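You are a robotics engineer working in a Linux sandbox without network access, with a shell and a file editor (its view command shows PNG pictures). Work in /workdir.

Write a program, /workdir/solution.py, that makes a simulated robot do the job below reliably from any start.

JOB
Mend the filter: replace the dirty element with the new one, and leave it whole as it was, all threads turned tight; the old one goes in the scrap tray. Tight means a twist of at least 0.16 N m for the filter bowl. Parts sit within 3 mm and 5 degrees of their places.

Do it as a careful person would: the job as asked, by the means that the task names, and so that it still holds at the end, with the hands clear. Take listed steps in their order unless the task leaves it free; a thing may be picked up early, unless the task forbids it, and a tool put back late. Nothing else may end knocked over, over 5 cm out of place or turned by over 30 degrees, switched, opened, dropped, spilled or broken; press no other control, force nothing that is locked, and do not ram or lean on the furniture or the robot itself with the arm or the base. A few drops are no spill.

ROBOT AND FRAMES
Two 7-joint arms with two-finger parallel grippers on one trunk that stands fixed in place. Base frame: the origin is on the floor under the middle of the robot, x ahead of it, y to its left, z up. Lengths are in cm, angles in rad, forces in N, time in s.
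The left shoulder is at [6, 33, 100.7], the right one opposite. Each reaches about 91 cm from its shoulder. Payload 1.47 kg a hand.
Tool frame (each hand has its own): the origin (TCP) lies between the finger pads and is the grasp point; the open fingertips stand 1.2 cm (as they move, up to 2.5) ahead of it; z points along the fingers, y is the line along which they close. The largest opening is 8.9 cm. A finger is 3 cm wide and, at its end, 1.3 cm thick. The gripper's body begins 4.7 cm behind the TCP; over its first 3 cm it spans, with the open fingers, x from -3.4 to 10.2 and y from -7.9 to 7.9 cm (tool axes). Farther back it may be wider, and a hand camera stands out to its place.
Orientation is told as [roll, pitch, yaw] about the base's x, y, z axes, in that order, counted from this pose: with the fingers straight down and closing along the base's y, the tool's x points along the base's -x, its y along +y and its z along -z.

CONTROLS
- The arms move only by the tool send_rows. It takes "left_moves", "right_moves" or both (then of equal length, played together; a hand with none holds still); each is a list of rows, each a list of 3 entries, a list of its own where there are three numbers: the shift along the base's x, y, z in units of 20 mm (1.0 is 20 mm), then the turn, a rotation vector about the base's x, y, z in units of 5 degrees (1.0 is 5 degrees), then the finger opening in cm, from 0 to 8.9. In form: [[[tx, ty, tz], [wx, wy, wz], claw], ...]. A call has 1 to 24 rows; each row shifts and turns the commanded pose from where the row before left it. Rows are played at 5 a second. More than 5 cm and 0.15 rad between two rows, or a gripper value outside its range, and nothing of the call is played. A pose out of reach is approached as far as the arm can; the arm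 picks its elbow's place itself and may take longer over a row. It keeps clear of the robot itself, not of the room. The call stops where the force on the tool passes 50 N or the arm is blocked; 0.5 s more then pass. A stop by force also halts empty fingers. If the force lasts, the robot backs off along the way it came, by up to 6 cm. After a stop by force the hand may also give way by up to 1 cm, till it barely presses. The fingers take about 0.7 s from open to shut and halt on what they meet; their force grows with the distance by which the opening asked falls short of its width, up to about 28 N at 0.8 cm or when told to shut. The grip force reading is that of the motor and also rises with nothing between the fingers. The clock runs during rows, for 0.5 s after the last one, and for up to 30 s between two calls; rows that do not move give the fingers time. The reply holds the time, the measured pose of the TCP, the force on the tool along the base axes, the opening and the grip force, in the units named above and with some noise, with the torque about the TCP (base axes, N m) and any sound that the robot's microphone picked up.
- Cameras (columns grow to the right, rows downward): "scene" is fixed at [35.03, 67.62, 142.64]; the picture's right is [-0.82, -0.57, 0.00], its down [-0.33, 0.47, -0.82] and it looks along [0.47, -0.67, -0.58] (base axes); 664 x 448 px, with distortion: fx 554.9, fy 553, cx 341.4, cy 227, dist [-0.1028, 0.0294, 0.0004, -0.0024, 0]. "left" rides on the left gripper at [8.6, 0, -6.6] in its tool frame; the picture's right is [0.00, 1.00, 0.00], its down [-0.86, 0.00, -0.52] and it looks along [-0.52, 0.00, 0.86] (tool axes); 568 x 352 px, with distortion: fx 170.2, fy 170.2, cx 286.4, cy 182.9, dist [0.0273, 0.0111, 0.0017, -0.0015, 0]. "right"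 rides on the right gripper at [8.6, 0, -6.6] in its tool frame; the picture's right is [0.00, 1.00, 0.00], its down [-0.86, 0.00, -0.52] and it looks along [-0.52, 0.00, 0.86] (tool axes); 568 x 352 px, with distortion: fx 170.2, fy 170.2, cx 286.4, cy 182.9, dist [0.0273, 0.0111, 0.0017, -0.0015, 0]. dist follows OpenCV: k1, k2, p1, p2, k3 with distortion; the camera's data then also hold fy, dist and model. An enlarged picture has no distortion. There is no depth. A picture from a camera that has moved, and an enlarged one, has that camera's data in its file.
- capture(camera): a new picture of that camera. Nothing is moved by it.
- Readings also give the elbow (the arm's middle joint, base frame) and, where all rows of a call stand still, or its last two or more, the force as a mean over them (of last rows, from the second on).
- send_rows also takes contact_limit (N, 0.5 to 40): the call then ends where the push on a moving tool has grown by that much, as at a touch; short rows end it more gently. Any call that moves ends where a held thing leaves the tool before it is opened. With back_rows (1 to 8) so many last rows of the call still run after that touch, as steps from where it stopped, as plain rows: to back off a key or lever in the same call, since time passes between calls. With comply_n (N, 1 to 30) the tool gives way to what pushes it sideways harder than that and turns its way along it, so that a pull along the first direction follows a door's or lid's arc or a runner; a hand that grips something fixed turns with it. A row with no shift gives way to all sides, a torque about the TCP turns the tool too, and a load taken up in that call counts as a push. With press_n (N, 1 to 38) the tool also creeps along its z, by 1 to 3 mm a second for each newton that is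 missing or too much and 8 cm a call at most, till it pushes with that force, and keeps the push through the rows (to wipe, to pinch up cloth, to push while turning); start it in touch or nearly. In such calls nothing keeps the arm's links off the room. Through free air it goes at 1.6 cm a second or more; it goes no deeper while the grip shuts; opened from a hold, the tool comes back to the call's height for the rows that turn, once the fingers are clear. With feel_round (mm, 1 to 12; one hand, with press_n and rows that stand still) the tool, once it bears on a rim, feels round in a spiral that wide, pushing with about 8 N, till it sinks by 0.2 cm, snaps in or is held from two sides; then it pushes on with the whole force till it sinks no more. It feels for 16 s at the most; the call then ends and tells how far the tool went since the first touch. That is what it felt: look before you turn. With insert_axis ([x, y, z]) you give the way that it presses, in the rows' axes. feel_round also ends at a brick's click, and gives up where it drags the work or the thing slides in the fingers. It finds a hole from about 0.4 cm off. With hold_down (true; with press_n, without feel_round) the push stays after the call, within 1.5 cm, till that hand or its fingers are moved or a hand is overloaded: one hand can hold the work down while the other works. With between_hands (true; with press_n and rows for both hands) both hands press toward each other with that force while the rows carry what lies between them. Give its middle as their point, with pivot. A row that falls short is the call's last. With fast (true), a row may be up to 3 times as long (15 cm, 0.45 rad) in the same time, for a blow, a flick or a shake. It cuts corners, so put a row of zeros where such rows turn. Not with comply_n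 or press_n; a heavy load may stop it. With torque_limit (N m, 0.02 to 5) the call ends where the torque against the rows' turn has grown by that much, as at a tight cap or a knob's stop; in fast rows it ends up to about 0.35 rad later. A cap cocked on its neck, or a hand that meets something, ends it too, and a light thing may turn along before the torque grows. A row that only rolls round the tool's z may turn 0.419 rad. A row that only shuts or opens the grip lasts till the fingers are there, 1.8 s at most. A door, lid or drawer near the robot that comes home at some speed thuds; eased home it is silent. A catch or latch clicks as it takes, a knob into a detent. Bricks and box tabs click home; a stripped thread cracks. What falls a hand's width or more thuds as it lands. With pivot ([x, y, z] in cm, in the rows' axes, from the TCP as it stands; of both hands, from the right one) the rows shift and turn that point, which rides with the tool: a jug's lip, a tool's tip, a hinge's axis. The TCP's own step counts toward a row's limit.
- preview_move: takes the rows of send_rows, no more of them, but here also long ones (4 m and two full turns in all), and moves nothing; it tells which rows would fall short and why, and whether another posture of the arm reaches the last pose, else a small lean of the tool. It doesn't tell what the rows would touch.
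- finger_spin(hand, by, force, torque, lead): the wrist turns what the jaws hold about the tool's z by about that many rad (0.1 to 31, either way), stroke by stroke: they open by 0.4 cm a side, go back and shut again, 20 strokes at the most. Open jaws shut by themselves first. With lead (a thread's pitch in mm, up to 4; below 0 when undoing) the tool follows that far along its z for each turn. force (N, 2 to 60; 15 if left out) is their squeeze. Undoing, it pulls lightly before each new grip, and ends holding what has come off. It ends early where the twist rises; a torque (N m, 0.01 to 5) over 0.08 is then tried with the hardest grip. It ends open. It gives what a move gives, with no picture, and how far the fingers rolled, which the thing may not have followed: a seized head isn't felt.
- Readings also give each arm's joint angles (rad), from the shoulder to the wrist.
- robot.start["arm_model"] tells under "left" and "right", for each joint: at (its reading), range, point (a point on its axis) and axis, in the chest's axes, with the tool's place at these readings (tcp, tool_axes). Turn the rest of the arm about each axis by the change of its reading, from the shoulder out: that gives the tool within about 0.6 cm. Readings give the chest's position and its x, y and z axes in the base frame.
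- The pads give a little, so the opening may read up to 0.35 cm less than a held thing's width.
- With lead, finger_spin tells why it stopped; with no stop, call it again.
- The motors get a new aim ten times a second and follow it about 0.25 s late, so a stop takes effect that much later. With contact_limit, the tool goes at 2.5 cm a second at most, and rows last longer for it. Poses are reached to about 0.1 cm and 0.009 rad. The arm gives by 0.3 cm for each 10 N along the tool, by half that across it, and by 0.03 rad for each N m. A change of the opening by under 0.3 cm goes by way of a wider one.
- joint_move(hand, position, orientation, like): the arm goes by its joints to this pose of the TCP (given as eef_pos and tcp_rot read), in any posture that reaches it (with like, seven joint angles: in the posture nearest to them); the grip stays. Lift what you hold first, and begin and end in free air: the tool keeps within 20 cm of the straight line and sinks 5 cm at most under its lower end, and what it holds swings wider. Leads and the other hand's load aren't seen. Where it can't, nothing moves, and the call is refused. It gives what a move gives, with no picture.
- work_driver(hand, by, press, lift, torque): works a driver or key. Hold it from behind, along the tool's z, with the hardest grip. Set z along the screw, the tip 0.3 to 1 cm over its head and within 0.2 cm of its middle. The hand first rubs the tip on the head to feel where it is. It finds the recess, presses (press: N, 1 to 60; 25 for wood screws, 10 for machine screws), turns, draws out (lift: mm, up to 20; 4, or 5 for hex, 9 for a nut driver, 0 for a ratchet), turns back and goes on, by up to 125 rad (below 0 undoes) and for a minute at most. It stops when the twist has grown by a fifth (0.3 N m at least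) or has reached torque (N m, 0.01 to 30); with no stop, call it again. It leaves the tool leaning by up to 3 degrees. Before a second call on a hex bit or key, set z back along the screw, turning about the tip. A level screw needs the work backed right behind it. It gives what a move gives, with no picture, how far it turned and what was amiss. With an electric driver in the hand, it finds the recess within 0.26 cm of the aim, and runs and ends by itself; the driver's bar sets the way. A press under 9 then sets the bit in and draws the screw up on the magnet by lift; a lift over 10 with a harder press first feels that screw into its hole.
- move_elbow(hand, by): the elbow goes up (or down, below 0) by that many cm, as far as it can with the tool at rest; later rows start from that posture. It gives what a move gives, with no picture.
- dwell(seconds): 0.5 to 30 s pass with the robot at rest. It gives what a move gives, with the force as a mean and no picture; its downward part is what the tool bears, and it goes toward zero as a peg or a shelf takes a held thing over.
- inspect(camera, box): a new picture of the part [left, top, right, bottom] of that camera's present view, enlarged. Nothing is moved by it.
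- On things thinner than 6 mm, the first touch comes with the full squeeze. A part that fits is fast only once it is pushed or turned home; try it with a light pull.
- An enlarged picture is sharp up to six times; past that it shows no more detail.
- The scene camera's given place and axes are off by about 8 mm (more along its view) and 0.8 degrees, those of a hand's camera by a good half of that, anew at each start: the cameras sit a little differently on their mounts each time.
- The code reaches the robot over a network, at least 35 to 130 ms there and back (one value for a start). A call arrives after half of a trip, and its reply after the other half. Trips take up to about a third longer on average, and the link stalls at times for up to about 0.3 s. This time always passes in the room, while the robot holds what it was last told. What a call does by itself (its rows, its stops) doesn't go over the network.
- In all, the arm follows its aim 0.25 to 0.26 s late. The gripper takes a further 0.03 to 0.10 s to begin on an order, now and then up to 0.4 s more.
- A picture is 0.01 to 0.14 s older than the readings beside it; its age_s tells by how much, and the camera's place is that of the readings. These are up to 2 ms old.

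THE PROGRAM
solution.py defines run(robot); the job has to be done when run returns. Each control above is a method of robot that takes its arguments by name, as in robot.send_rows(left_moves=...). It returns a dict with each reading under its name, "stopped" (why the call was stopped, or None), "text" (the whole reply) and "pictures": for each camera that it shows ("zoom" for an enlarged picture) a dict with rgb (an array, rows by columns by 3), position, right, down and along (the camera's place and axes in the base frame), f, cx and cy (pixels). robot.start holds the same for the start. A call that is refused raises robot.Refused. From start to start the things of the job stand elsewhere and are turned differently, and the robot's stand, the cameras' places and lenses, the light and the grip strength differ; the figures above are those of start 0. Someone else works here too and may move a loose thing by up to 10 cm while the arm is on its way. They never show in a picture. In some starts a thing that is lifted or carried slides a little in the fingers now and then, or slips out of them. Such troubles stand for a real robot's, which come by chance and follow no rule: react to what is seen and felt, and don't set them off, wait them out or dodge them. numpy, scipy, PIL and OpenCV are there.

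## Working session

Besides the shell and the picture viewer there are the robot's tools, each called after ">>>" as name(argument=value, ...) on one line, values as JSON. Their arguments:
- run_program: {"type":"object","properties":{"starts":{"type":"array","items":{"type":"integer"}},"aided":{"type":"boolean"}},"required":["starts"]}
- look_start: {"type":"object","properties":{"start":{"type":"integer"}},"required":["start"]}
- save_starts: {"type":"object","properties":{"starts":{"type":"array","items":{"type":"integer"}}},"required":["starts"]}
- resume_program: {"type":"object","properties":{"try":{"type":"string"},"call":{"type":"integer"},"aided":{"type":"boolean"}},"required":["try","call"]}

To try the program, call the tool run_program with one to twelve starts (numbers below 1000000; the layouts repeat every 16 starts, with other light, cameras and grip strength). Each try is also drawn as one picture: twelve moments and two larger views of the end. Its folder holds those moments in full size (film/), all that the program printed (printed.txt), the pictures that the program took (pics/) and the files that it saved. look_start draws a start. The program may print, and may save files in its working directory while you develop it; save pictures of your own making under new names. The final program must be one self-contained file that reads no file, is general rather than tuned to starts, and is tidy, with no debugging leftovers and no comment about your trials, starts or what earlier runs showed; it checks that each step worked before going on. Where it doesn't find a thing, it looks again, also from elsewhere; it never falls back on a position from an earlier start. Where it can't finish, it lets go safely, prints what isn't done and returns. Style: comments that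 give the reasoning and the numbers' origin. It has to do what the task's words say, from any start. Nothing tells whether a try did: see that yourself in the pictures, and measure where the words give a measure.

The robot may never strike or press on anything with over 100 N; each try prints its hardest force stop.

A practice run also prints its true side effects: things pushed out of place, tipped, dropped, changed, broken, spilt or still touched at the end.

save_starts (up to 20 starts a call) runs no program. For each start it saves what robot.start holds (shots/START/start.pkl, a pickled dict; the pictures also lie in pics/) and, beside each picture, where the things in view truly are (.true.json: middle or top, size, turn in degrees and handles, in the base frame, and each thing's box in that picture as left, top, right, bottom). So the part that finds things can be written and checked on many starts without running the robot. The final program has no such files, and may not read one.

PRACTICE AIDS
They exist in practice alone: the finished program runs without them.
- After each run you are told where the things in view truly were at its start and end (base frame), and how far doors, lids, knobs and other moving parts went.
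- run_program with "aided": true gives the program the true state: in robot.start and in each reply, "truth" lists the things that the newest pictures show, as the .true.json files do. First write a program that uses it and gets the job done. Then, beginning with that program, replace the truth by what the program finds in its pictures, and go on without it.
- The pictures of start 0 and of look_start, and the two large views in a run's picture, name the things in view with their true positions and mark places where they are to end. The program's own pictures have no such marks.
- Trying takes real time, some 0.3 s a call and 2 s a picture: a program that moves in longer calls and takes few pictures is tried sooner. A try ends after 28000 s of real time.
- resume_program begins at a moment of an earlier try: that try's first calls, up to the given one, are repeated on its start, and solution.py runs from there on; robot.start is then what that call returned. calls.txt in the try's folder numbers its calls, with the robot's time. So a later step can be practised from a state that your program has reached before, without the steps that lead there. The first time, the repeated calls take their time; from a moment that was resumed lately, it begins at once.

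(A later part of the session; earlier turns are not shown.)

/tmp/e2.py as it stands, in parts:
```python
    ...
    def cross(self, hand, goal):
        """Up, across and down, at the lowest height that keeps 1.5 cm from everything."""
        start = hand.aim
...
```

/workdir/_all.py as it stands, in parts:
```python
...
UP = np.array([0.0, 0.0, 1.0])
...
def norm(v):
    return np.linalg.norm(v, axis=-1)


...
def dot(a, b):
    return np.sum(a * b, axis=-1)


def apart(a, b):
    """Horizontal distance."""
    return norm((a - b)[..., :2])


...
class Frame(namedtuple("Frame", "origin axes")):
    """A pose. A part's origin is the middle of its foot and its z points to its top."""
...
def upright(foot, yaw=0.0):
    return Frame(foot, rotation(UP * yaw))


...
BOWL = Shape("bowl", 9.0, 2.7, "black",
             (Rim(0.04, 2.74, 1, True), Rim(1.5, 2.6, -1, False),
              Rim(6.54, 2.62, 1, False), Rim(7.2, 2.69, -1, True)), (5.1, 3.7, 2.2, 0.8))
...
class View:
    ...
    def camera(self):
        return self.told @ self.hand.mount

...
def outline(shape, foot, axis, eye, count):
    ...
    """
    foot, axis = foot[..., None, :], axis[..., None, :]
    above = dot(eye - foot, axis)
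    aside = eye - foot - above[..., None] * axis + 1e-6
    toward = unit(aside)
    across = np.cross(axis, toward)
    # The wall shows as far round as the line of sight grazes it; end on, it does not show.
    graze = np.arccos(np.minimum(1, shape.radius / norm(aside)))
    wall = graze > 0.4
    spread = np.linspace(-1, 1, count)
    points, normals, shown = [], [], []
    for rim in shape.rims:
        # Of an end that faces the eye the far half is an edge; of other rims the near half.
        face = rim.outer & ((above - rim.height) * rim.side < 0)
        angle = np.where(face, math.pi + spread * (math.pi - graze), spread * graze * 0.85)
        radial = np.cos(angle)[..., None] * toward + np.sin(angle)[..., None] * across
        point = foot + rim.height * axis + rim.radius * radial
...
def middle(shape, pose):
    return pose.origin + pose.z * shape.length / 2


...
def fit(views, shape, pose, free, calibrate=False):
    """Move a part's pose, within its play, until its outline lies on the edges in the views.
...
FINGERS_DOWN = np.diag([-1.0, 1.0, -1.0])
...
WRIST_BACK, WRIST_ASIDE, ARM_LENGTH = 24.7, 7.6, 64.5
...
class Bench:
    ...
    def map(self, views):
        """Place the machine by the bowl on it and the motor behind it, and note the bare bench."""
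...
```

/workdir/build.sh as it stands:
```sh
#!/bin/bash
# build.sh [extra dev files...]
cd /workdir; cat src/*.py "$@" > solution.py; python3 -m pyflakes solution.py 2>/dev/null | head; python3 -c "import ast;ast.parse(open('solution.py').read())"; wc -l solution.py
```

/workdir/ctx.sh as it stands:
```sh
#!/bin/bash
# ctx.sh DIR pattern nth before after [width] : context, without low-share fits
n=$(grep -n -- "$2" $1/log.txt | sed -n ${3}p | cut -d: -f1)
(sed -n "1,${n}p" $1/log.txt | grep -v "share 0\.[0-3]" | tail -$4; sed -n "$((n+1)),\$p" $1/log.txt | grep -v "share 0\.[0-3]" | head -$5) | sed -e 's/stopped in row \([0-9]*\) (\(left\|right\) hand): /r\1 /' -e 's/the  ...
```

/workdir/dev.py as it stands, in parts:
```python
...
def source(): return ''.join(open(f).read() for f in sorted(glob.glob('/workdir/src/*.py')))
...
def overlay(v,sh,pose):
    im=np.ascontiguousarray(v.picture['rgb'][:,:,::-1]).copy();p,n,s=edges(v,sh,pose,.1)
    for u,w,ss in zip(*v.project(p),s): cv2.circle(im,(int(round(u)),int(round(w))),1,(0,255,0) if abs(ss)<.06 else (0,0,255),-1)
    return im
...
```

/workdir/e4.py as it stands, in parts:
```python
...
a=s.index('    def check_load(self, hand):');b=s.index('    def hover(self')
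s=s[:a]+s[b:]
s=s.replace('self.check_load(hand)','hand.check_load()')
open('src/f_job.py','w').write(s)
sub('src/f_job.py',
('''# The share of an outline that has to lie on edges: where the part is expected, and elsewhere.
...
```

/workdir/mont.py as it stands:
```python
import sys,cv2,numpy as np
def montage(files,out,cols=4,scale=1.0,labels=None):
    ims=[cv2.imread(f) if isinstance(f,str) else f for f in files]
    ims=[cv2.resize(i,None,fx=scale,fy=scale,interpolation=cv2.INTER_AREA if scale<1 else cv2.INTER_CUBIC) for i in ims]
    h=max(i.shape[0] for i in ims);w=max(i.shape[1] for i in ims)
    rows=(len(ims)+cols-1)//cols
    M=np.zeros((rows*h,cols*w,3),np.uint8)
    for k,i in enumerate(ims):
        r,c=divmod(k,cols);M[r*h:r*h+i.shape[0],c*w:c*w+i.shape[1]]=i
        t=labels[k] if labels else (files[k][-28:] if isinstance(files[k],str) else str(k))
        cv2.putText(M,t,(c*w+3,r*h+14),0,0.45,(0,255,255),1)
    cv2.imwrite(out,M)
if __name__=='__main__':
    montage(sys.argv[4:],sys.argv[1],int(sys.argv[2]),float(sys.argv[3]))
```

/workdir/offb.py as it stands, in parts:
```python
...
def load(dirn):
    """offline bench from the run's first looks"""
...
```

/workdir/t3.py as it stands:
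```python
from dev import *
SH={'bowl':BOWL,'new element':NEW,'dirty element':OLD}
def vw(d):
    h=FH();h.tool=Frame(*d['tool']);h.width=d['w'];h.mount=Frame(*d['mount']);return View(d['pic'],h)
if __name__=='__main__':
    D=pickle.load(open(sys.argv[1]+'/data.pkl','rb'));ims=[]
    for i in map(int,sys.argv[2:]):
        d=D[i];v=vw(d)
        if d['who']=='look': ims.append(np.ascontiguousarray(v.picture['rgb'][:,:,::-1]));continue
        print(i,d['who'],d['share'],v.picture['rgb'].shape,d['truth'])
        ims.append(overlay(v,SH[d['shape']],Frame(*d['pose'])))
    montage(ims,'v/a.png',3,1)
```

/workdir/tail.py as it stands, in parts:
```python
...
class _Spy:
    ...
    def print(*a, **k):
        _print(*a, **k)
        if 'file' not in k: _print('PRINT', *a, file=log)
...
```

```bash
cd /workdir && echo == 30; ./ctx.sh runs/040_start30 "did not get" 1 22 14 330; echo == 25; ./ctx.sh runs/040_start25 "done: fit the new" 1 0 60 230
```

```text
== 30
167 253.1 l hover/travel/move 22 [59.99,-6.77,82.83] [-0.003,0.004,2.882] F [0.4,0.4,-1.2] w 5.09 q [1.159,0.853,1.297,0.003]  
   FIT 48 check_load bowl left share 0.69 [60.6,-6.89,82.68] tilt 90.2 err [-0.0,0.11,-0.02] (91,76.0) 
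      INHAND true [0.66,0.05,0.13] was [0.55,-0.0,0.18] tool tilt 0.2
171 255.3 l carry/put/move 1 [59.98,-6.78,82.82] [-0.001,0.004,2.88] F [0.4,0.4,0.2] w 5.09 q [1.159,0.855,1.297,0.0]  
172 257.9 l carry/put/probe 10 [59.95,-6.85,78.02] [-0.002,0.002,2.887] F [0.0,0.6,0.2] w 5.09 q [1.161,0.909,1.227,-0.012]  
173 260.0 l carry/put/probe 15 [59.95,-6.8,76.79] [-0.002,0.002,2.887] F [-0.3,0.4,-0.1] w 5.09 q [1.155,0.913,1.204,-0.016] STOP r8 touch
174 261.6 l put/let_go/set_fingers 3 [59.95,-6.8,76.79] [-0.002,0.002,2.887] F [0.5,-0.3,-0.7] w 7.18 q [1.155,0.913,1.204,-0.016]  
175 262.6 l put/let_go/move 2 [60.0,-6.78,82.52] [-0.002,0.003,2.887] F [-0.6,-0.7,0.5] w 7.18 q [1.155,0.85,1.288,0.01]  
   FIT 50 spot bowl left share 0.92 [60.71,-6.61,76.66] tilt 90.0 err [0.11,0.09,-0.04] (90,76.0) 
179 274.2 l take/grip/set_fingers 3 [59.99,-6.78,82.48] [-0.002,0.002,2.887] F [0.1,0.0,-0.4] w 7.18 q [1.154,0.85,1.29,0.01]  
180 274.9 l grip/travel/move 1 [59.96,-6.77,82.95] [-0.002,0.002,2.887] F [0.1,-0.4,0.1] w 7.18 q [1.155,0.845,1.297,0.012]  
181 277.4 l grip/travel/move 8 [60.09,-6.43,82.93] [-0.002,1.049,2.881] F [-0.1,-0.3,-0.4] w 7.18 q [1.73,2.47,0.127,-1.206]  
   FIT 52 spot bowl left share 0.83 [60.55,-6.57,76.84] tilt 90.0 err [-0.05,0.13,0.14] (90,76.0) 
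185 279.5 l grip/travel/move 1 [60.07,-6.49,83.06] [-0.004,1.047,2.88] F [0.3,-0.5,0.7] w 7.18 q [1.73,2.463,0.124,-1.204]  
186 280.3 l grip/travel/move 1 [59.92,-6.48,83.04] [-0.003,1.047,2.889] F [-0.7,-1.1,0.3] w 7.18 q [1.73,2.456,0.108,-1.197]  
187 283.3 l take/grip/probe 12 [59.93,-6.53,77.17] [-0.002,1.049,2.89] F [-0.5,-0.1,-0.5] w 7.18 q [1.73,2.588,0.143,-1.161]  
   FIT 54 spot bowl left share 0.97 [60.56,-6.6,76.77] tilt 90.0 err [-0.04,0.1,0.07] (90,76.0) 
191 286.2 l grip/grip/set_fingers 3 [59.93,-6.51,77.19] [-0.003,1.047,2.888] F [0.1,0.4,-0.7] w 5.19 q [1.73,2.587,0.143,-1.161]  
192 288.3 l take/grip/probe 4 [59.9,-6.51,79.18] [-0.003,1.047,2.888] F [-0.5,0.0,0.0] w 5.0 q [1.733,2.536,0.14,-1.161]  
193 294.4 l hover/travel/move 24 [60.21,-6.53,86.46] [0.286,-0.457,-1.672] F [1.2,0.0,-0.8] w 5.0 q [0.265,2.618,-0.913,-0.864]  
194 295.6 l hover/travel/move 5 [60.19,-6.51,86.58] [0.126,-0.513,-1.466] F [0.4,0.0,-1.0] w 5.0 q [0.363,2.635,-1.112,-0.815]  >> left hand out of reach,: row 3 (row 3: the arm is stretched; short by 0.1 cm and 0.105 rad)
PRINT the left hand did not get where it was sent
195 297.2 l persist/recover/rise_clear 8 [60.07,-6.43,88.38] [0.127,-0.518,-1.464] F [-0.2,-0.9,-1.1] w 5.0 q [0.365,2.569,-1.152,-0.794]  >> left hand out of reach,: row 3 (row 3: the arm is stretched; short by 1.2 cm and 0.0 rad)
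PRINT the left hand did not get where it was sent
196 298.4 l persist/recover/rise_clear 8 [59.96,-6.31,89.4] [0.128,-0.522,-1.461] F [-0.1,-0.5,-0.4] w 5.0 q [0.36,2.538,-1.168,-0.778]  >> left hand out of reach,: row 2 (row 2: the arm is stretched; short by 1.0 cm and 0.0 rad)
PRINT the left hand did not get where it was sent
197 299.8 l persist/recover/rise_clear 8 [59.89,-6.29,90.42] [0.133,-0.517,-1.464] F [0.0,-0.1,-0.4] w 5.0 q [0.274,1.698,-1.326,-0.586]  >> left hand out of reach,: row 2 (row 2: the arm is stretched; short by 1.0 cm and 0.0 rad)
PRINT the left hand did not get where it was sent
198 301.0 l persist/recover/rise_clear 8 [59.75,-6.17,91.35] [0.135,-0.518,-1.464] F [0.0,0.1,-0.6] w 5.0 q [0.272,1.63,-1.36,-0.572]  >> left hand out of reach,: row 2 (row 2: the arm is stretched; short by 1.1 cm and 0.0 rad)
PRINT the left hand did not get where it was sent
199 302.6 l persist/recover/rise_clear 8 [59.49,-6.08,93.31] [0.134,-0.527,-1.466] F [1.4,0.7,-1.0] w 5.0 q [0.319,1.623,-1.391,-0.621]  >> left hand out of reach,: row 3 (row 3: the arm is stretched; short by 1.1 cm and 0.0 rad)
PRINT the left hand did not get where it was sent
200 303.8 l persist/recover/rise_clear 8 [59.41,-6.03,94.26] [0.143,-0.529,-1.469] F [0.0,-0.5,0.0] w 5.0 q [0.319,1.623,-1.4,-0.616]  >> left hand out of reach,: row 2 (row 2: the arm is stretched; short by 1.0 cm and 0.0 rad)
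PRINT the left hand did not get where it was sent
201 304.5 l persist/recover/rise_clear 8 [59.29,-5.93,94.55] [0.143,-0.529,-1.468] F [0.1,0.1,-1.6] w 5.0 q [0.375,1.623,-1.408,-0.674]  >> left hand out of reach,: row 1 (row 1: the arm is stretched; short by 0.7 cm and 0.0 rad)
PRINT the left hand did not get where it was sent
== 25
   FIT 80 spot new element left share 0.99 [68.55,3.83,82.04] tilt 0.1 err [0.05,-0.17,0.04] (0,-28.0) 
284 420.5 l take/grip/set_fingers 3 [68.51,3.8,88.36] [-0.004,0.0,-1.567] F [-0.2,0.0,-0.1] w 7.21 q [0.18,-0.457,1.365,2.187]  
285 426.0 l grip/travel/move 24 [81.73,16.25,88.35] [0.128,1.0,2.77] F [0.1,-1.1,-0.1] w 7.21 q [-0.405,-1.237,-0.091,0.555]  
286 426.8 l grip/travel/move 1 [82.2,16.74,88.43] [-0.01,1.053,2.611] F [-0.1,1.1,-0.4] w 7.21 q [-0.344,-1.283,-0.199,0.581]  
287 427.7 l grip/travel/move 1 [82.19,16.75,86.38] [-0.007,1.053,2.616] F [-0.5,-0.2,-0.1] w 7.21 q [-0.264,-1.237,-0.276,0.611]  
   FIT 82 spot bowl left share 0.72 [82.36,16.71,78.45] tilt 0.0 err [-0.14,-0.09,-0.05] (0,139.0) 
291 429.8 l grip/travel/move 1 [82.2,16.74,86.53] [-0.007,1.053,2.615] F [-0.2,-0.3,-0.1] w 7.21 q [-0.269,-1.243,-0.271,0.609]  
292 430.5 l grip/travel/move 1 [82.2,16.76,86.54] [-0.007,1.053,2.615] F [0.6,0.0,-0.3] w 7.21 q [-0.269,-1.243,-0.271,0.609]  
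293 434.3 l take/grip/probe 16 [82.21,16.76,79.02] [-0.007,1.053,2.615] F [0.8,0.3,0.3] w 7.21 q [-0.119,-1.023,-0.431,0.506]  
   FIT 84 spot bowl left share 0.47 [82.39,16.65,78.6] tilt 0.0 err [-0.11,-0.15,0.1] (0,139.0) 
297 436.7 l take/grip/set_fingers 3 [82.21,16.77,79.03] [-0.007,1.053,2.615] F [-0.6,-0.4,0.2] w 7.21 q [-0.119,-1.023,-0.431,0.506]  
298 440.5 l take/grip/probe 16 [82.16,16.74,86.55] [-0.007,1.051,2.616] F [0.2,-0.1,-0.1] w 7.21 q [-0.267,-1.208,-0.274,0.579]  
299 442.9 l take/grip/set_fingers 3 [82.17,16.75,86.55] [-0.007,1.053,2.615] F [-0.3,-0.3,-0.3] w 7.21 q [-0.267,-1.208,-0.274,0.578]  
   FIT 86 spot bowl left share 0.75 [82.36,16.71,78.42] tilt 0.0 err [-0.14,-0.09,-0.08] (0,139.0) 
303 444.9 l grip/travel/move 1 [82.17,16.75,86.55] [-0.007,1.053,2.615] F [-0.1,0.0,0.0] w 7.21 q [-0.267,-1.208,-0.274,0.578]  
304 445.7 l grip/travel/move 1 [82.17,16.75,86.55] [-0.007,1.053,2.615] F [-0.6,-0.5,0.0] w 7.21 q [-0.267,-1.208,-0.274,0.578]  
305 449.4 l take/grip/probe 16 [82.22,16.74,79.08] [-0.005,1.052,2.614] F [1.6,0.0,0.0] w 7.21 q [-0.113,-1.047,-0.435,0.539]  
   FIT 88 spot bowl left share 0.42 [82.35,16.61,78.69] tilt 0.0 err [-0.15,-0.19,0.19] (0,139.0) 
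309 451.9 l take/grip/set_fingers 3 [82.21,16.74,79.08] [-0.005,1.052,2.614] F [-0.4,0.5,0.2] w 7.21 q [-0.113,-1.047,-0.433,0.539]  
310 455.6 l take/grip/probe 16 [82.24,16.79,86.59] [-0.005,1.052,2.614] F [0.3,-1.1,0.1] w 7.21 q [-0.283,-1.272,-0.26,0.621]  
311 458.1 l take/grip/set_fingers 3 [82.24,16.78,86.55] [-0.005,1.052,2.614] F [-0.4,0.2,-0.3] w 7.21 q [-0.284,-1.272,-0.258,0.621]  
   FIT 90 spot bowl left share 0.75 [82.35,16.71,78.42] tilt 0.0 err [-0.15,-0.09,-0.08] (0,139.0) 
315 460.3 l grip/travel/move 1 [82.23,16.78,86.55] [-0.005,1.052,2.614] F [-0.4,-0.4,-0.7] w 7.21 q [-0.284,-1.272,-0.258,0.621]  
316 464.0 l take/grip/probe 16 [82.22,16.78,78.93] [-0.005,1.052,2.614] F [0.2,0.3,0.6] w 7.21 q [-0.106,-1.054,-0.438,0.553]  
   FIT 92 spot bowl left share 0.40 [82.36,16.59,78.67] tilt 0.0 err [-0.14,-0.21,0.17] (0,139.0) 
320 466.5 l take/grip/set_fingers 3 [82.22,16.77,78.94] [-0.005,1.052,2.614] F [-0.4,-0.5,-0.3] w 7.21 q [-0.106,-1.054,-0.438,0.553]  
321 470.4 l take/grip/probe 16 [82.2,16.75,86.56] [-0.005,1.052,2.614] F [1.1,-0.1,-0.1] w 7.21 q [-0.274,-1.286,-0.267,0.648]  
322 472.4 l take/grip/set_fingers 3 [82.2,16.75,86.54] [-0.005,1.052,2.614] F [-0.5,-0.1,-0.4] w 7.21 q [-0.274,-1.286,-0.267,0.648]  
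   FIT 94 spot bowl left share 0.70 [82.34,16.72,78.41] tilt 0.0 err [-0.16,-0.08,-0.09] (0,139.0) 
326 474.6 l grip/travel/move 1 [82.2,16.75,86.54] [-0.005,1.052,2.614] F [0.4,0.4,0.3] w 7.21 q [-0.274,-1.286,-0.267,0.648]  
327 475.3 l grip/travel/move 1 [82.2,16.75,86.54] [-0.005,1.052,2.614] F [-1.0,0.7,0.2] w 7.21 q [-0.274,-1.286,-0.267,0.648]  
328 479.1 l take/grip/probe 16 [82.17,16.83,79.02] [-0.005,1.052,2.614] F [-0.2,0.9,-0.5] w 7.21 q [-0.101,-1.052,-0.445,0.56]  
332 481.5 l take/grip/set_fingers 3 [82.16,16.8,79.01] [-0.005,1.052,2.614] F [0.8,0.4,0.0] w 7.21 q [-0.101,-1.052,-0.445,0.56]  
333 485.4 l take/grip/probe 16 [82.2,16.79,86.59] [-0.005,1.052,2.614] F [0.8,0.9,0.0] w 7.21 q [-0.276,-1.3,-0.265,0.661]  
334 487.8 l take/grip/set_fingers 3 [82.19,16.78,86.57] [-0.005,1.052,2.614] F [-0.3,0.0,-0.2] w 7.21 q [-0.276,-1.302,-0.265,0.661]  
   FIT 98 spot bowl left share 0.72 [82.35,16.7,78.41] tilt 0.0 err [-0.15,-0.1,-0.09] (0,139.0) 
338 489.9 l grip/travel/move 1 [82.18,16.78,86.45] [-0.005,1.051,2.614] F [0.3,-0.9,-0.2] w 7.21 q [-0.274,-1.3,-0.267,0.66]  
339 493.7 l take/grip/probe 16 [82.21,16.71,79.0] [-0.005,1.052,2.614] F [-0.8,0.9,-0.1] w 7.21 q [-0.096,-1.054,-0.445,0.569]  
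343 496.2 l take/grip/set_fingers 3 [82.2,16.71,79.0] [-0.005,1.052,2.614] F [0.1,0.0,0.4] w 7.21 q [-0.096,-1.054,-0.445,0.569]  
344 499.9 l take/grip/probe 16 [82.22,16.63,86.55] [-0.005,1.052,2.614] F [-0.5,-0.5,-0.5] w 7.21 q [-0.272,-1.314,-0.264,0.675]  
345 502.3 l take/grip/set_fingers 3 [82.17,16.74,86.56] [-0.005,1.051,2.614] F [-0.4,0.4,-0.7] w 7.21 q [-0.274,-1.312,-0.267,0.675]  
   FIT 102 spot bowl left share 0.72 [82.35,16.69,78.31] tilt 0.0 err [-0.15,-0.11,-0.19] (0,139.0) 
349 504.4 l grip/travel/move 1 [82.17,16.74,86.56] [-0.005,1.051,2.614] F [0.2,0.7,0.0] w 7.21 q [-0.274,-1.312,-0.267,0.675]  
350 505.1 l grip/travel/move 1 [82.19,16.77,86.45] [-0.005,1.051,2.614] F [-0.7,0.1,0.2] w 7.21 q [-0.269,-1.307,-0.271,0.675]  
351 508.9 l take/grip/probe 16 [82.24,16.76,78.92] [-0.005,1.052,2.614] F [0.5,-0.8,0.5] w 7.21 q [-0.098,-1.059,-0.445,0.572]  
   FIT 104 spot bowl left share 0.50 [82.38,16.63,78.54] tilt 0.0 err [-0.12,-0.17,0.04] (0,139.0) 
355 511.4 l take/grip/set_fingers 3 [82.23,16.77,78.92] [-0.005,1.052,2.614] F [0.2,0.0,0.9] w 7.21 q [-0.098,-1.058,-0.445,0.572]  
356 515.1 l take/grip/probe 16 [82.17,16.73,86.37] [-0.003,1.051,2.616] F [1.1,-0.8,-0.4] w 7.21 q [-0.25,-1.363,-0.284,0.756]  
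357 517.4 l take/grip/set_fingers 3 [82.18,16.77,86.42] [-0.005,1.052,2.614] F [-0.6,-0.9,1.3] w 7.21 q [-0.25,-1.365,-0.284,0.756]  
   FIT 106 spot bowl left share 0.72 [82.35,16.7,78.44] tilt 0.0 err [-0.15,-0.1,-0.06] (0,139.0) 
361 519.6 l grip/travel/move 1 [82.18,16.76,86.5] [-0.005,1.052,2.614] F [0.7,-0.3,-0.4] w 7.21 q [-0.255,-1.37,-0.279,0.756]  
362 520.3 l grip/travel/move 1 [82.18,16.76,86.5] [-0.005,1.052,2.614] F [0.7,0.0,0.3] w 7.21 q [-0.255,-1.37,-0.279,0.756]  
363 524.1 l take/grip/probe 16 [82.23,16.68,79.04] [-0.005,1.053,2.613] F [-0.2,0.1,-0.4] w 7.21 q [-0.093,-1.065,-0.447,0.586]  
367 526.5 l take/grip/set_fingers 3 [82.23,16.72,79.02] [-0.005,1.052,2.615] F [-0.3,-0.4,-0.2] w 7.21 q [-0.093,-1.063,-0.449,0.586]  
368 530.2 l take/grip/probe 16 [82.19,16.77,86.58] [-0.007,1.052,2.613] F [0.8,0.3,0.2] w 7.21 q [-0.25,-1.382,-0.284,0.775]  
369 532.8 l take/grip/set_fingers 3 [82.19,16.77,86.56] [-0.006,1.052,2.614] F [0.3,0.7,-0.1] w 7.21 q [-0.25,-1.382,-0.284,0.775]  
   FIT 110 spot bowl left share 0.75 [82.35,16.71,78.38] tilt 0.0 err [-0.15,-0.09,-0.12] (0,139.0) 
373 535.0 l grip/travel/move 1 [82.19,16.77,86.56] [-0.006,1.052,2.614] F [-0.5,0.1,-0.4] w 7.21 q [-0.25,-1.382,-0.284,0.775]  
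374 535.7 l grip/travel/move 1 [82.19,16.76,86.45] [-0.006,1.052,2.614] F [-0.5,-0.6,-0.2] w 7.21 q [-0.25,-1.382,-0.284,0.775]  
375 539.5 l take/grip/probe 16 [82.21,16.75,79.0] [-0.007,1.052,2.613] F [-0.6,-0.1,0.3] w 7.21 q [-0.087,-1.065,-0.452,0.593]  
```

```bash
cd /workdir && ./ctx.sh runs/040_start25 "done: take the bowl" 1 26 0 200; ./build.sh > /dev/null; python3 t3.py runs/040_start25 82 84 88 | cut -c1-100; python3 - <<'E'
import pickle
s=pickle.load(open('/workdir/shots/0/start.pkl','rb'))
print(s['arm_model']['left']['range'], s['arm_model']['left']['at'])
E
```

```text
190 291.3 l hover/travel/move 19 [71.02,15.76,88.41] [-0.005,1.134,3.119] F [-1.0,0.7,-1.1] w 5.17 q [1.026,0.138,-0.62,0.559]  
   FIT 54 check_load bowl left share 0.79 [71.51,15.69,84.35] tilt 0.2 err [0.01,-0.01,-3.35] (0,170.0) 
      INHAND true [-0.47,0.04,0.75] was [-3.54,0.09,2.21] tool tilt 64.9
194 293.4 l carry/put/move 1 [71.02,15.75,88.43] [-0.005,1.133,3.117] F [-0.4,0.8,-0.1] w 5.17 q [1.026,0.136,-0.618,0.559]  
195 295.9 l carry/put/probe 10 [71.06,15.77,83.58] [-0.007,1.135,3.117] F [1.1,-0.8,-0.8] w 5.17 q [0.983,0.185,-0.689,0.588]  
196 299.5 l carry/put/probe 15 [71.01,15.8,79.87] [-0.005,1.133,3.117] F [-0.5,-0.4,-0.9] w 5.17 q [0.965,0.216,-0.73,0.628]  
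197 303.4 l carry/put/probe 17 [71.05,15.74,88.31] [-0.005,1.133,3.119] F [0.3,-0.3,0.3] w 5.17 q [1.019,0.147,-0.62,0.546]  
198 305.0 l hover/travel/move 4 [71.04,15.76,88.38] [-0.267,1.11,3.086] F [-0.3,0.6,-0.4] w 5.17 q [1.318,0.494,-0.293,0.517]  
199 306.9 l hover/travel/move 6 [63.95,25.5,88.37] [0.002,1.132,-2.896] F [-0.6,-0.7,-1.3] w 5.17 q [1.243,0.372,-0.632,0.583]  
   FIT 56 check_load bowl left share 0.82 [64.45,25.53,84.29] tilt 0.2 err [0.05,-0.07,-3.31] (0,-175.0) 
      INHAND true [-0.51,0.01,0.73] was [-3.5,0.06,2.18] tool tilt 64.9
203 308.9 l carry/put/move 1 [63.94,25.61,88.34] [0.002,1.132,-2.897] F [0.0,-1.3,-1.1] w 5.17 q [1.239,0.365,-0.635,0.583]  
204 311.6 l carry/put/probe 10 [64.02,25.7,83.53] [0.002,1.132,-2.896] F [0.0,0.4,-0.4] w 5.17 q [1.148,0.391,-0.714,0.653]  
205 315.4 l carry/put/probe 15 [63.97,25.7,79.76] [0.002,1.132,-2.897] F [0.8,-0.6,-0.9] w 5.17 q [1.1,0.426,-0.761,0.695]  
206 319.3 l carry/put/probe 17 [64.02,25.7,88.29] [0.002,1.132,-2.897] F [0.3,0.9,-0.4] w 5.17 q [1.232,0.363,-0.639,0.583]  
207 322.3 l hover/travel/move 12 [63.98,25.69,88.25] [0.169,1.122,2.791] F [-0.2,0.2,-0.9] w 5.17 q [0.407,-0.85,-1.183,0.672]  
208 327.9 l hover/travel/move 23 [82.09,16.99,88.26] [-0.005,1.134,2.599] F [0.3,-0.2,-0.5] w 5.17 q [0.281,-1.012,-0.791,1.148]  
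   FIT 58 check_load bowl left share 0.56 [82.43,16.74,85.66] tilt 0.5 err [-0.07,-0.06,-1.74] (1,139.0) 
      INHAND true [-0.62,-0.04,0.78] was [-3.49,0.08,2.16] tool tilt 65.0
212 330.0 l carry/put/move 1 [82.19,17.03,86.88] [0.005,1.141,2.608] F [0.4,-0.3,-0.7] w 5.17 q [0.272,-0.97,-0.799,1.108]  
213 332.6 l carry/put/probe 10 [82.08,17.02,81.99] [0.005,1.141,2.608] F [-0.2,0.3,-0.3] w 5.17 q [0.258,-0.869,-0.812,1.002]  
214 335.8 l carry/put/probe 15 [82.13,16.99,79.45] [0.005,1.141,2.608] F [-0.6,0.6,0.9] w 5.17 q [0.26,-0.815,-0.824,0.988] STOP r13 touch
215 337.1 l put/let_go/set_fingers 3 [82.13,16.98,79.45] [0.005,1.141,2.608] F [0.8,-0.1,0.3] w 7.15 q [0.26,-0.815,-0.824,0.988]  
216 338.2 l put/let_go/move 2 [82.21,17.06,84.9] [0.005,1.141,2.608] F [0.0,-0.6,-0.2] w 7.15 q [0.271,-0.923,-0.808,1.066]  
   FIT 60 spot bowl left share 0.86 [82.37,16.75,78.26] tilt 0.0 err [-0.13,-0.05,-0.24] (0,139.0) 
PRINT done: take the bowl off
82 spot 0.725 (351, 568, 3) {'name': 'filter bowl', 'centre': [82.5, 16.8, 78.5], 'size': [5.4, 5.4,
84 spot 0.475 (351, 568, 3) {'name': 'filter bowl', 'centre': [82.5, 16.8, 78.5], 'size': [5.4, 5.4,
88 spot 0.425 (351, 568, 3) {'name': 'filter bowl', 'centre': [82.5, 16.8, 78.5], 'size': [5.4, 5.4,
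[[-3.05433, 3.05433], [-2.02458, 2.05949], [-3.05433, 3.05433], [-0.05236, 3.15905], [-3.05433, 3.05433], [-1.65806, 3.10669], [-3.05433, 3.05433]] [1.44583, -0.65991, -0.85661, 2.18411, -0.48677, 1.44356, -2.36754]
```

View /workdir/v/a.png

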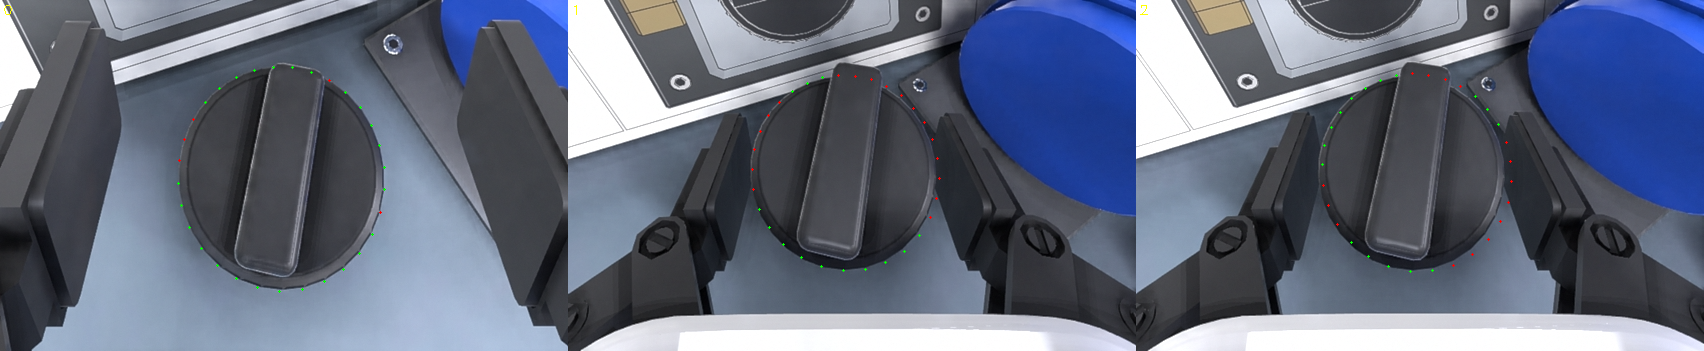

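```bash
cd /workdir && ./ctx.sh runs/040_start25 "FIT 54 " 1 26 1 200; grep -n "FIT 5[0-8] " runs/040_start25/log.txt | cut -c1-150; python3 t3.py runs/040_start25 50 52 54 | cut -c1-100
```

```text
162 245.0 l grip/travel/move 1 [61.44,17.04,83.17] [0.004,-0.449,-3.093] F [-0.3,0.0,-0.6] w 7.13 q [0.349,0.278,1.632,0.18]  
163 245.7 l grip/travel/move 1 [61.41,17.0,83.04] [0.002,-0.45,-3.091] F [-0.5,0.2,0.1] w 7.13 q [0.351,0.278,1.63,0.18]  
164 248.7 l take/grip/probe 12 [61.5,17.01,77.07] [0.002,-0.45,-3.091] F [-0.5,0.1,-0.7] w 7.13 q [0.347,0.283,1.518,0.166]  
   FIT 46 spot bowl left share 0.65 [60.75,17.09,76.65] tilt 90.0 err [-0.05,-0.11,-0.05] (90,90.0) 
168 251.6 l grip/grip/set_fingers 3 [61.44,17.09,77.09] [0.002,-0.45,-3.091] F [0.0,-0.1,-0.4] w 5.17 q [0.347,0.283,1.517,0.164]  
169 253.0 l take/grip/probe 4 [61.48,17.12,79.16] [0.002,-0.45,-3.091] F [-0.3,0.7,-0.8] w 5.17 q [0.346,0.278,1.553,0.169]  
170 257.0 l hover/travel/move 16 [60.01,14.73,85.14] [-0.002,1.124,3.119] F [0.5,-0.1,-1.2] w 5.17 q [1.381,0.223,-0.77,0.717]  
      INHAND true [-0.45,-0.04,0.73] was [-0.43,0.0,0.7] tool tilt 64.3
      INHAND true [-0.45,-0.04,0.73] was [-0.43,0.0,0.7] tool tilt 64.3
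   FIT 50 check_load bowl left share 0.76 [60.49,14.67,80.61] tilt 0.5 err [-0.01,-0.13,-3.79] (1,170.0) 
      INHAND true [-0.45,-0.04,0.73] was [-0.43,0.0,0.7] tool tilt 64.3
176 259.8 l carry/put/move 2 [59.83,14.92,88.88] [0.005,1.134,3.128] F [0.0,-0.4,-1.5] w 5.17 q [1.447,0.215,-0.723,0.648]  
177 262.3 l carry/put/probe 10 [59.96,14.87,84.15] [0.003,1.136,3.128] F [-0.6,0.8,-0.5] w 5.17 q [1.354,0.258,-0.806,0.717]  
178 265.9 l carry/put/probe 15 [59.99,14.88,80.34] [0.003,1.136,3.128] F [0.2,-0.4,0.7] w 5.17 q [1.312,0.293,-0.855,0.78]  
179 269.8 l carry/put/probe 17 [59.98,14.91,88.87] [0.005,1.136,3.128] F [0.2,0.2,-0.3] w 5.17 q [1.445,0.215,-0.723,0.651]  
180 271.0 l hover/travel/move 3 [59.94,14.82,88.88] [0.48,1.07,-2.884] F [0.0,-0.7,-0.4] w 5.17 q [1.107,-0.164,-0.96,0.801]  
181 273.1 l hover/travel/move 7 [57.01,-0.02,88.93] [0.002,1.131,2.86] F [-0.7,-0.1,-0.3] w 5.17 q [1.567,0.208,-0.674,0.595]  
   FIT 52 check_load bowl left share 0.82 [57.45,-0.23,84.78] tilt 0.1 err [-0.05,-0.13,-3.42] (0,155.0) 
      INHAND true [-0.44,-0.04,0.76] was [-3.87,0.1,2.36] tool tilt 64.8
185 275.2 l carry/put/move 1 [56.99,0.01,88.55] [0.002,1.131,2.86] F [-0.4,-0.3,-0.2] w 5.17 q [1.559,0.209,-0.681,0.6]  
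186 277.8 l carry/put/probe 10 [57.07,-0.01,83.72] [0.002,1.131,2.86] F [0.3,0.2,0.0] w 5.17 q [1.484,0.25,-0.761,0.654]  
187 281.3 l carry/put/probe 15 [57.07,-0.05,79.92] [0.002,1.131,2.86] F [0.0,0.3,-1.7] w 5.17 q [1.459,0.278,-0.803,0.719]  
188 285.3 l carry/put/probe 17 [57.1,-0.0,88.47] [0.002,1.131,2.86] F [-0.5,-0.4,-0.6] w 5.17 q [1.552,0.213,-0.682,0.595]  
189 286.6 l hover/travel/move 3 [57.03,0.01,88.49] [-0.59,1.039,2.463] F [-0.1,-0.5,-0.3] w 5.17 q [1.854,0.476,-0.307,0.459]  
190 291.3 l hover/travel/move 19 [71.02,15.76,88.41] [-0.005,1.134,3.119] F [-1.0,0.7,-1.1] w 5.17 q [1.026,0.138,-0.62,0.559]  
   FIT 54 check_load bowl left share 0.79 [71.51,15.69,84.35] tilt 0.2 err [0.01,-0.01,-3.35] (0,170.0) 
      INHAND true [-0.47,0.04,0.75] was [-3.54,0.09,2.21] tool tilt 64.9
133:   FIT 50 check_load bowl left share 0.76 [60.49, 14.67, 80.61] tilt 0.5 err [-0.01, -0.13, -3.79] (1, 170.0) 
141:   FIT 52 check_load bowl left share 0.82 [57.45, -0.23, 84.78] tilt 0.1 err [-0.05, -0.13, -3.42] (0, 155.0) 
149:   FIT 54 check_load bowl left share 0.79 [71.51, 15.69, 84.35] tilt 0.2 err [0.01, -0.01, -3.35] (0, 170.0) 
157:   FIT 56 check_load bowl left share 0.82 [64.45, 25.53, 84.29] tilt 0.2 err [0.05, -0.07, -3.31] (0, -175.0) 
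165:   FIT 58 check_load bowl left share 0.56 [82.43, 16.74, 85.66] tilt 0.5 err [-0.07, -0.06, -1.74] (1, 139.0) 
50 check_load 0.7571428571428571 (351, 568, 3) {'name': 'filter bowl', 'centre': [60.5, 14.8, 84.4],
52 check_load 0.8201438848920863 (351, 568, 3) {'name': 'filter bowl', 'centre': [57.5, -0.1, 88.2],
54 check_load 0.7898550724637681 (351, 568, 3) {'name': 'filter bowl', 'centre': [71.5, 15.7, 87.7],
```

View /workdir/v/a.png

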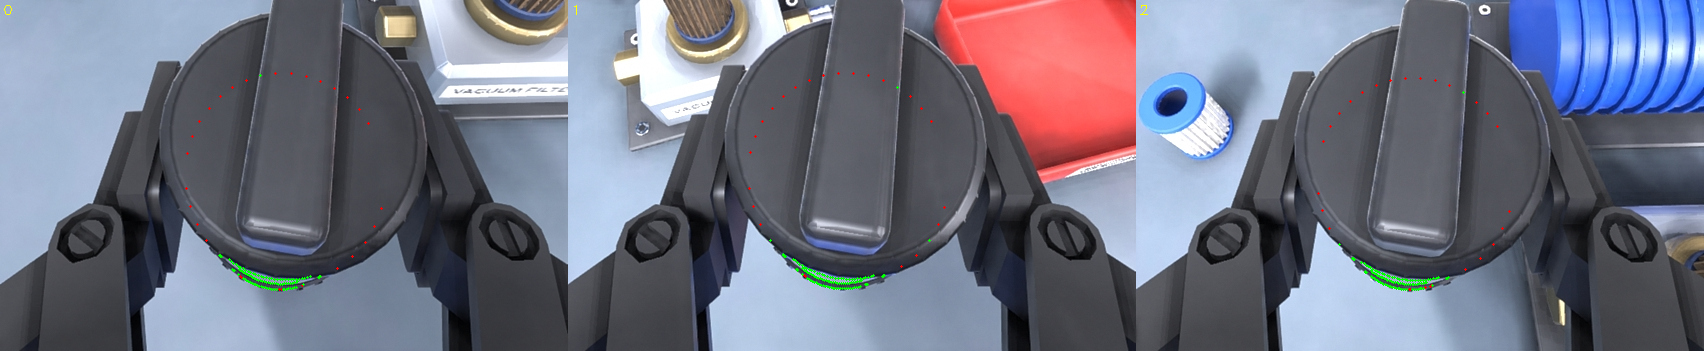

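```bash
cd /workdir && grep -n "FIT 4[89] " runs/040_start25/log.txt | cut -c1-150; cat dev.py | head -50; python3 - <<'E'
from t3 import *
D=pickle.load(open('runs/040_start25/data.pkl','rb'));ims=[]
for i in (48,49):
    d=D[i];v=vw(d);ims.append(overlay(v,BOWL,Frame(*d['pose'])))
d=D[48];v=vw(d);p=upright(np.array(d['truth']['centre'])-4.5*UP);ims.append(overlay(v,BOWL,p))
print(fit([v],BOWL,p,d['free'])[1], math.acos(2.7/apart(v.camera.origin,p.origin)))
montage(ims,'v/a.png',3,1)
E
```

```text
129:   FIT 48 check_load bowl left share 0.33 [60.54, 14.77, 85.29] tilt 0.3 err [0.04, -0.03, 0.89] (1, 170.0) 
131:   FIT 49 check_load bowl left share 0.25 [60.53, 14.78, 84.2] tilt 0.4 err [0.03, -0.02, -0.2] (1, 170.0) 
import glob,pickle,os,sys
def source(): return ''.join(open(f).read() for f in sorted(glob.glob('/workdir/src/*.py')))
exec(compile(source(),'/workdir/_all.py','exec'));open('/workdir/_all.py','w').write(source())
np.set_printoptions(precision=2,suppress=True,linewidth=170)
from mont import montage
class FH:
    def __init__(s,p=None,R=None,w=8.9): s.mount=Frame(np.zeros(3),np.eye(3));s.tool=Frame(p,R);s.width=w
def mkview(d,key='zoom',hand=None):
    hand=hand or FH();hand.tool=Frame(np.array(d['p']),np.array(d['R']));hand.width=float(d['w']);return View(d[key],hand)
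TN={'bowl':'filter bowl','new element':'element','dirty element':'dirty element'}
def tpose(d,sh): return upright(np.array(d['truth'][TN[sh.name]]['centre'])-[0,0,sh.length/2])
def overlay(v,sh,pose):
    im=np.ascontiguousarray(v.picture['rgb'][:,:,::-1]).copy();p,n,s=edges(v,sh,pose,.1)
    for u,w,ss in zip(*v.project(p),s): cv2.circle(im,(int(round(u)),int(round(w))),1,(0,255,0) if abs(ss)<.06 else (0,0,255),-1)
    return im
def drawbox(im,v,box,c=(0,255,255)):
    P=box.frame.place(grid(*zip(box.low,box.high)))
    for i in range(8):
        for b in(1,2,4):
            if not i&b:
                L=P[i]+np.linspace(0,1,12)[:,None]*(P[i|b]-P[i]);u,w=v.project(L)
                if ((L-v.camera.origin)@v.camera.z).min()>1: cv2.polylines(im,[np.c_[u,w].round().astype(np.int32)],False,c,1,cv2.LINE_AA)
0.325 0.3537467827170697
```

View /workdir/v/a.png

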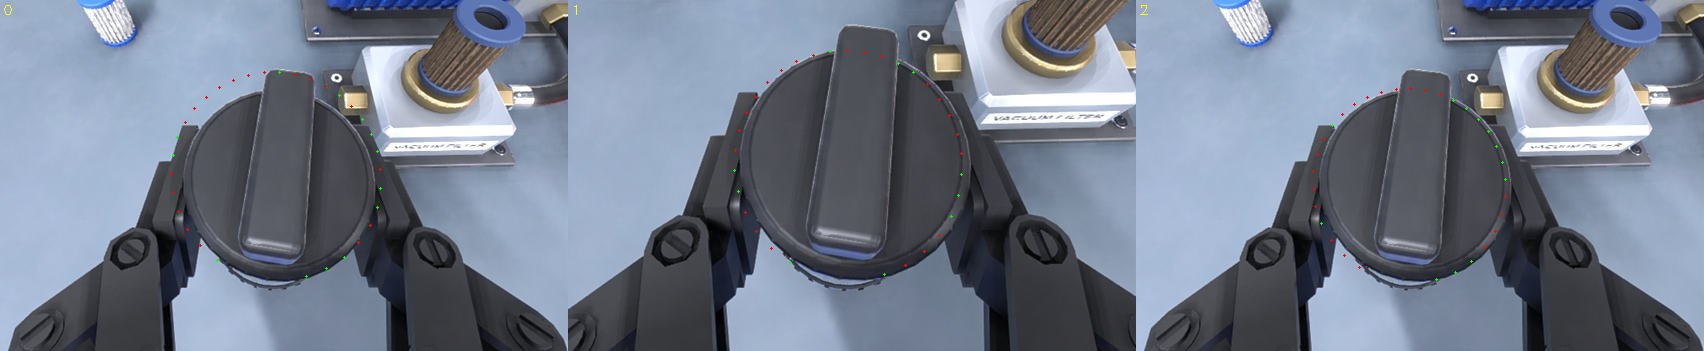

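```bash
cd /workdir && cat > t25.py <<'E'
import dev,glob,sys
from t3 import *
from multiprocessing import Pool
S=dev.source()
def variant(th):
    g={}; exec(S.replace('wall = graze > 0.4','wall = graze > %f'%th),g); return g
V={th:variant(th) for th in (0.4,0.6,0.75,0.9)}
def one(f):
    try: D=pickle.load(open(f,'rb'))
    except Exception: return []
    out=[]
    for i,d in enumerate(D):
        if d.get('who') not in('check_load','spot') or not d.get('truth') or d['share']<0.2: continue
        sh=SH[d['shape']]; v=vw(d); p=Frame(*d['guess'])
        e=v.camera.origin-p.origin; aside=norm(e-dot(e,p.z)*p.z)
        gz=math.acos(min(1,sh.radius/aside))
        if not 0.25<gz<1.0: continue
        row=[]
        for th,g in V.items():
            s2={'bowl':g['BOWL'],'new element':g['NEW'],'dirty element':g['OLD']}[d['shape']]
            v2=g['View'](d['pic'],v.hand)
            q,s=g['fit']([v2],s2,g['align'](v2,s2,g['Frame'](*d['guess']),d['free']),d['free'])
            row.append((s,norm(middle(sh,q)-d['truth']['centre'])))
        out.append((f[5:-9],i,d['who'],d['shape'],gz,row))
    return out
with Pool(4) as P: R=sum(P.map(one,sorted(glob.glob('runs/02[3-7]*/data.pkl')+glob.glob('runs/0[34]*/data.pkl'))),[])
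pickle.dump(R,open('t25.pkl','wb'))
for who in('check_load','spot'):
  for sh in SH:
    A=np.array([r[5] for r in R if r[2]==who and r[3]==sh])
    if not len(A): continue
    print(who,sh,len(A))
    for k,th in enumerate(V):
        s,e=A[:,k].T; print('   ',th,'good',((s>.5)&(e<.7)).sum(),'wrong',((s>.5)&(e>=.7)).sum(),'wrong>.63',((s>.63)&(e>=.7)).sum(),'missed though near',((s<=.5)&(e<.7)).sum(),'median err %.2f'%np.median(e[(s>.5)]))
E
time python3 t25.py; python3 - <<'E'
from dev import *
sh=np.array([6,33,100.7])
for p,r in (([60.07,-6.43,88.38],[0.127,-0.518,-1.464]),([59.49,-6.08,93.31],[0.134,-0.527,-1.466]),([59.29,-5.93,94.55],[0.143,-0.529,-1.468])):
    t=Frame(np.array(p),Rotation.from_euler('xyz',r).as_matrix()@FINGERS_DOWN)
    w=t.origin-WRIST_BACK*t.z-sh;a=norm(np.cross(w,t.z))
    print([round(math.hypot(dot(w,t.z),a+k*WRIST_ASIDE)-ARM_LENGTH,2) for k in(-1,1)])
E
```

```text
check_load bowl 8
    0.4 good 2 wrong 4 wrong>.63 4 missed though near 0 median err 3.32
    0.6 good 0 wrong 1 wrong>.63 1 missed though near 0 median err 2.58
    0.75 good 0 wrong 0 wrong>.63 0 missed though near 2 median err nan
    0.9 good 0 wrong 0 wrong>.63 0 missed though near 2 median err nan
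spot bowl 12
    0.4 good 5 wrong 0 wrong>.63 0 missed though near 0 median err 0.30
    0.6 good 2 wrong 2 wrong>.63 0 missed though near 0 median err 0.52
    0.75 good 4 wrong 0 wrong>.63 0 missed though near 1 median err 0.28
    0.9 good 5 wrong 0 wrong>.63 0 missed though near 0 median err 0.28
[-14.26, 0.46]
[-14.32, 0.62]
[-14.46, 0.52]
numpy/_core/fromnumeric.py:3860: RuntimeWarning: Mean of empty slice.
  return _methods._mean(a, axis=axis, dtype=dtype,
numpy/_core/_methods.py:144: RuntimeWarning: invalid value encountered in scalar divide
  ret = ret.dtype.type(ret / rcount)

real	0m10.020s
user	0m11.058s
sys	0m4.933s
```

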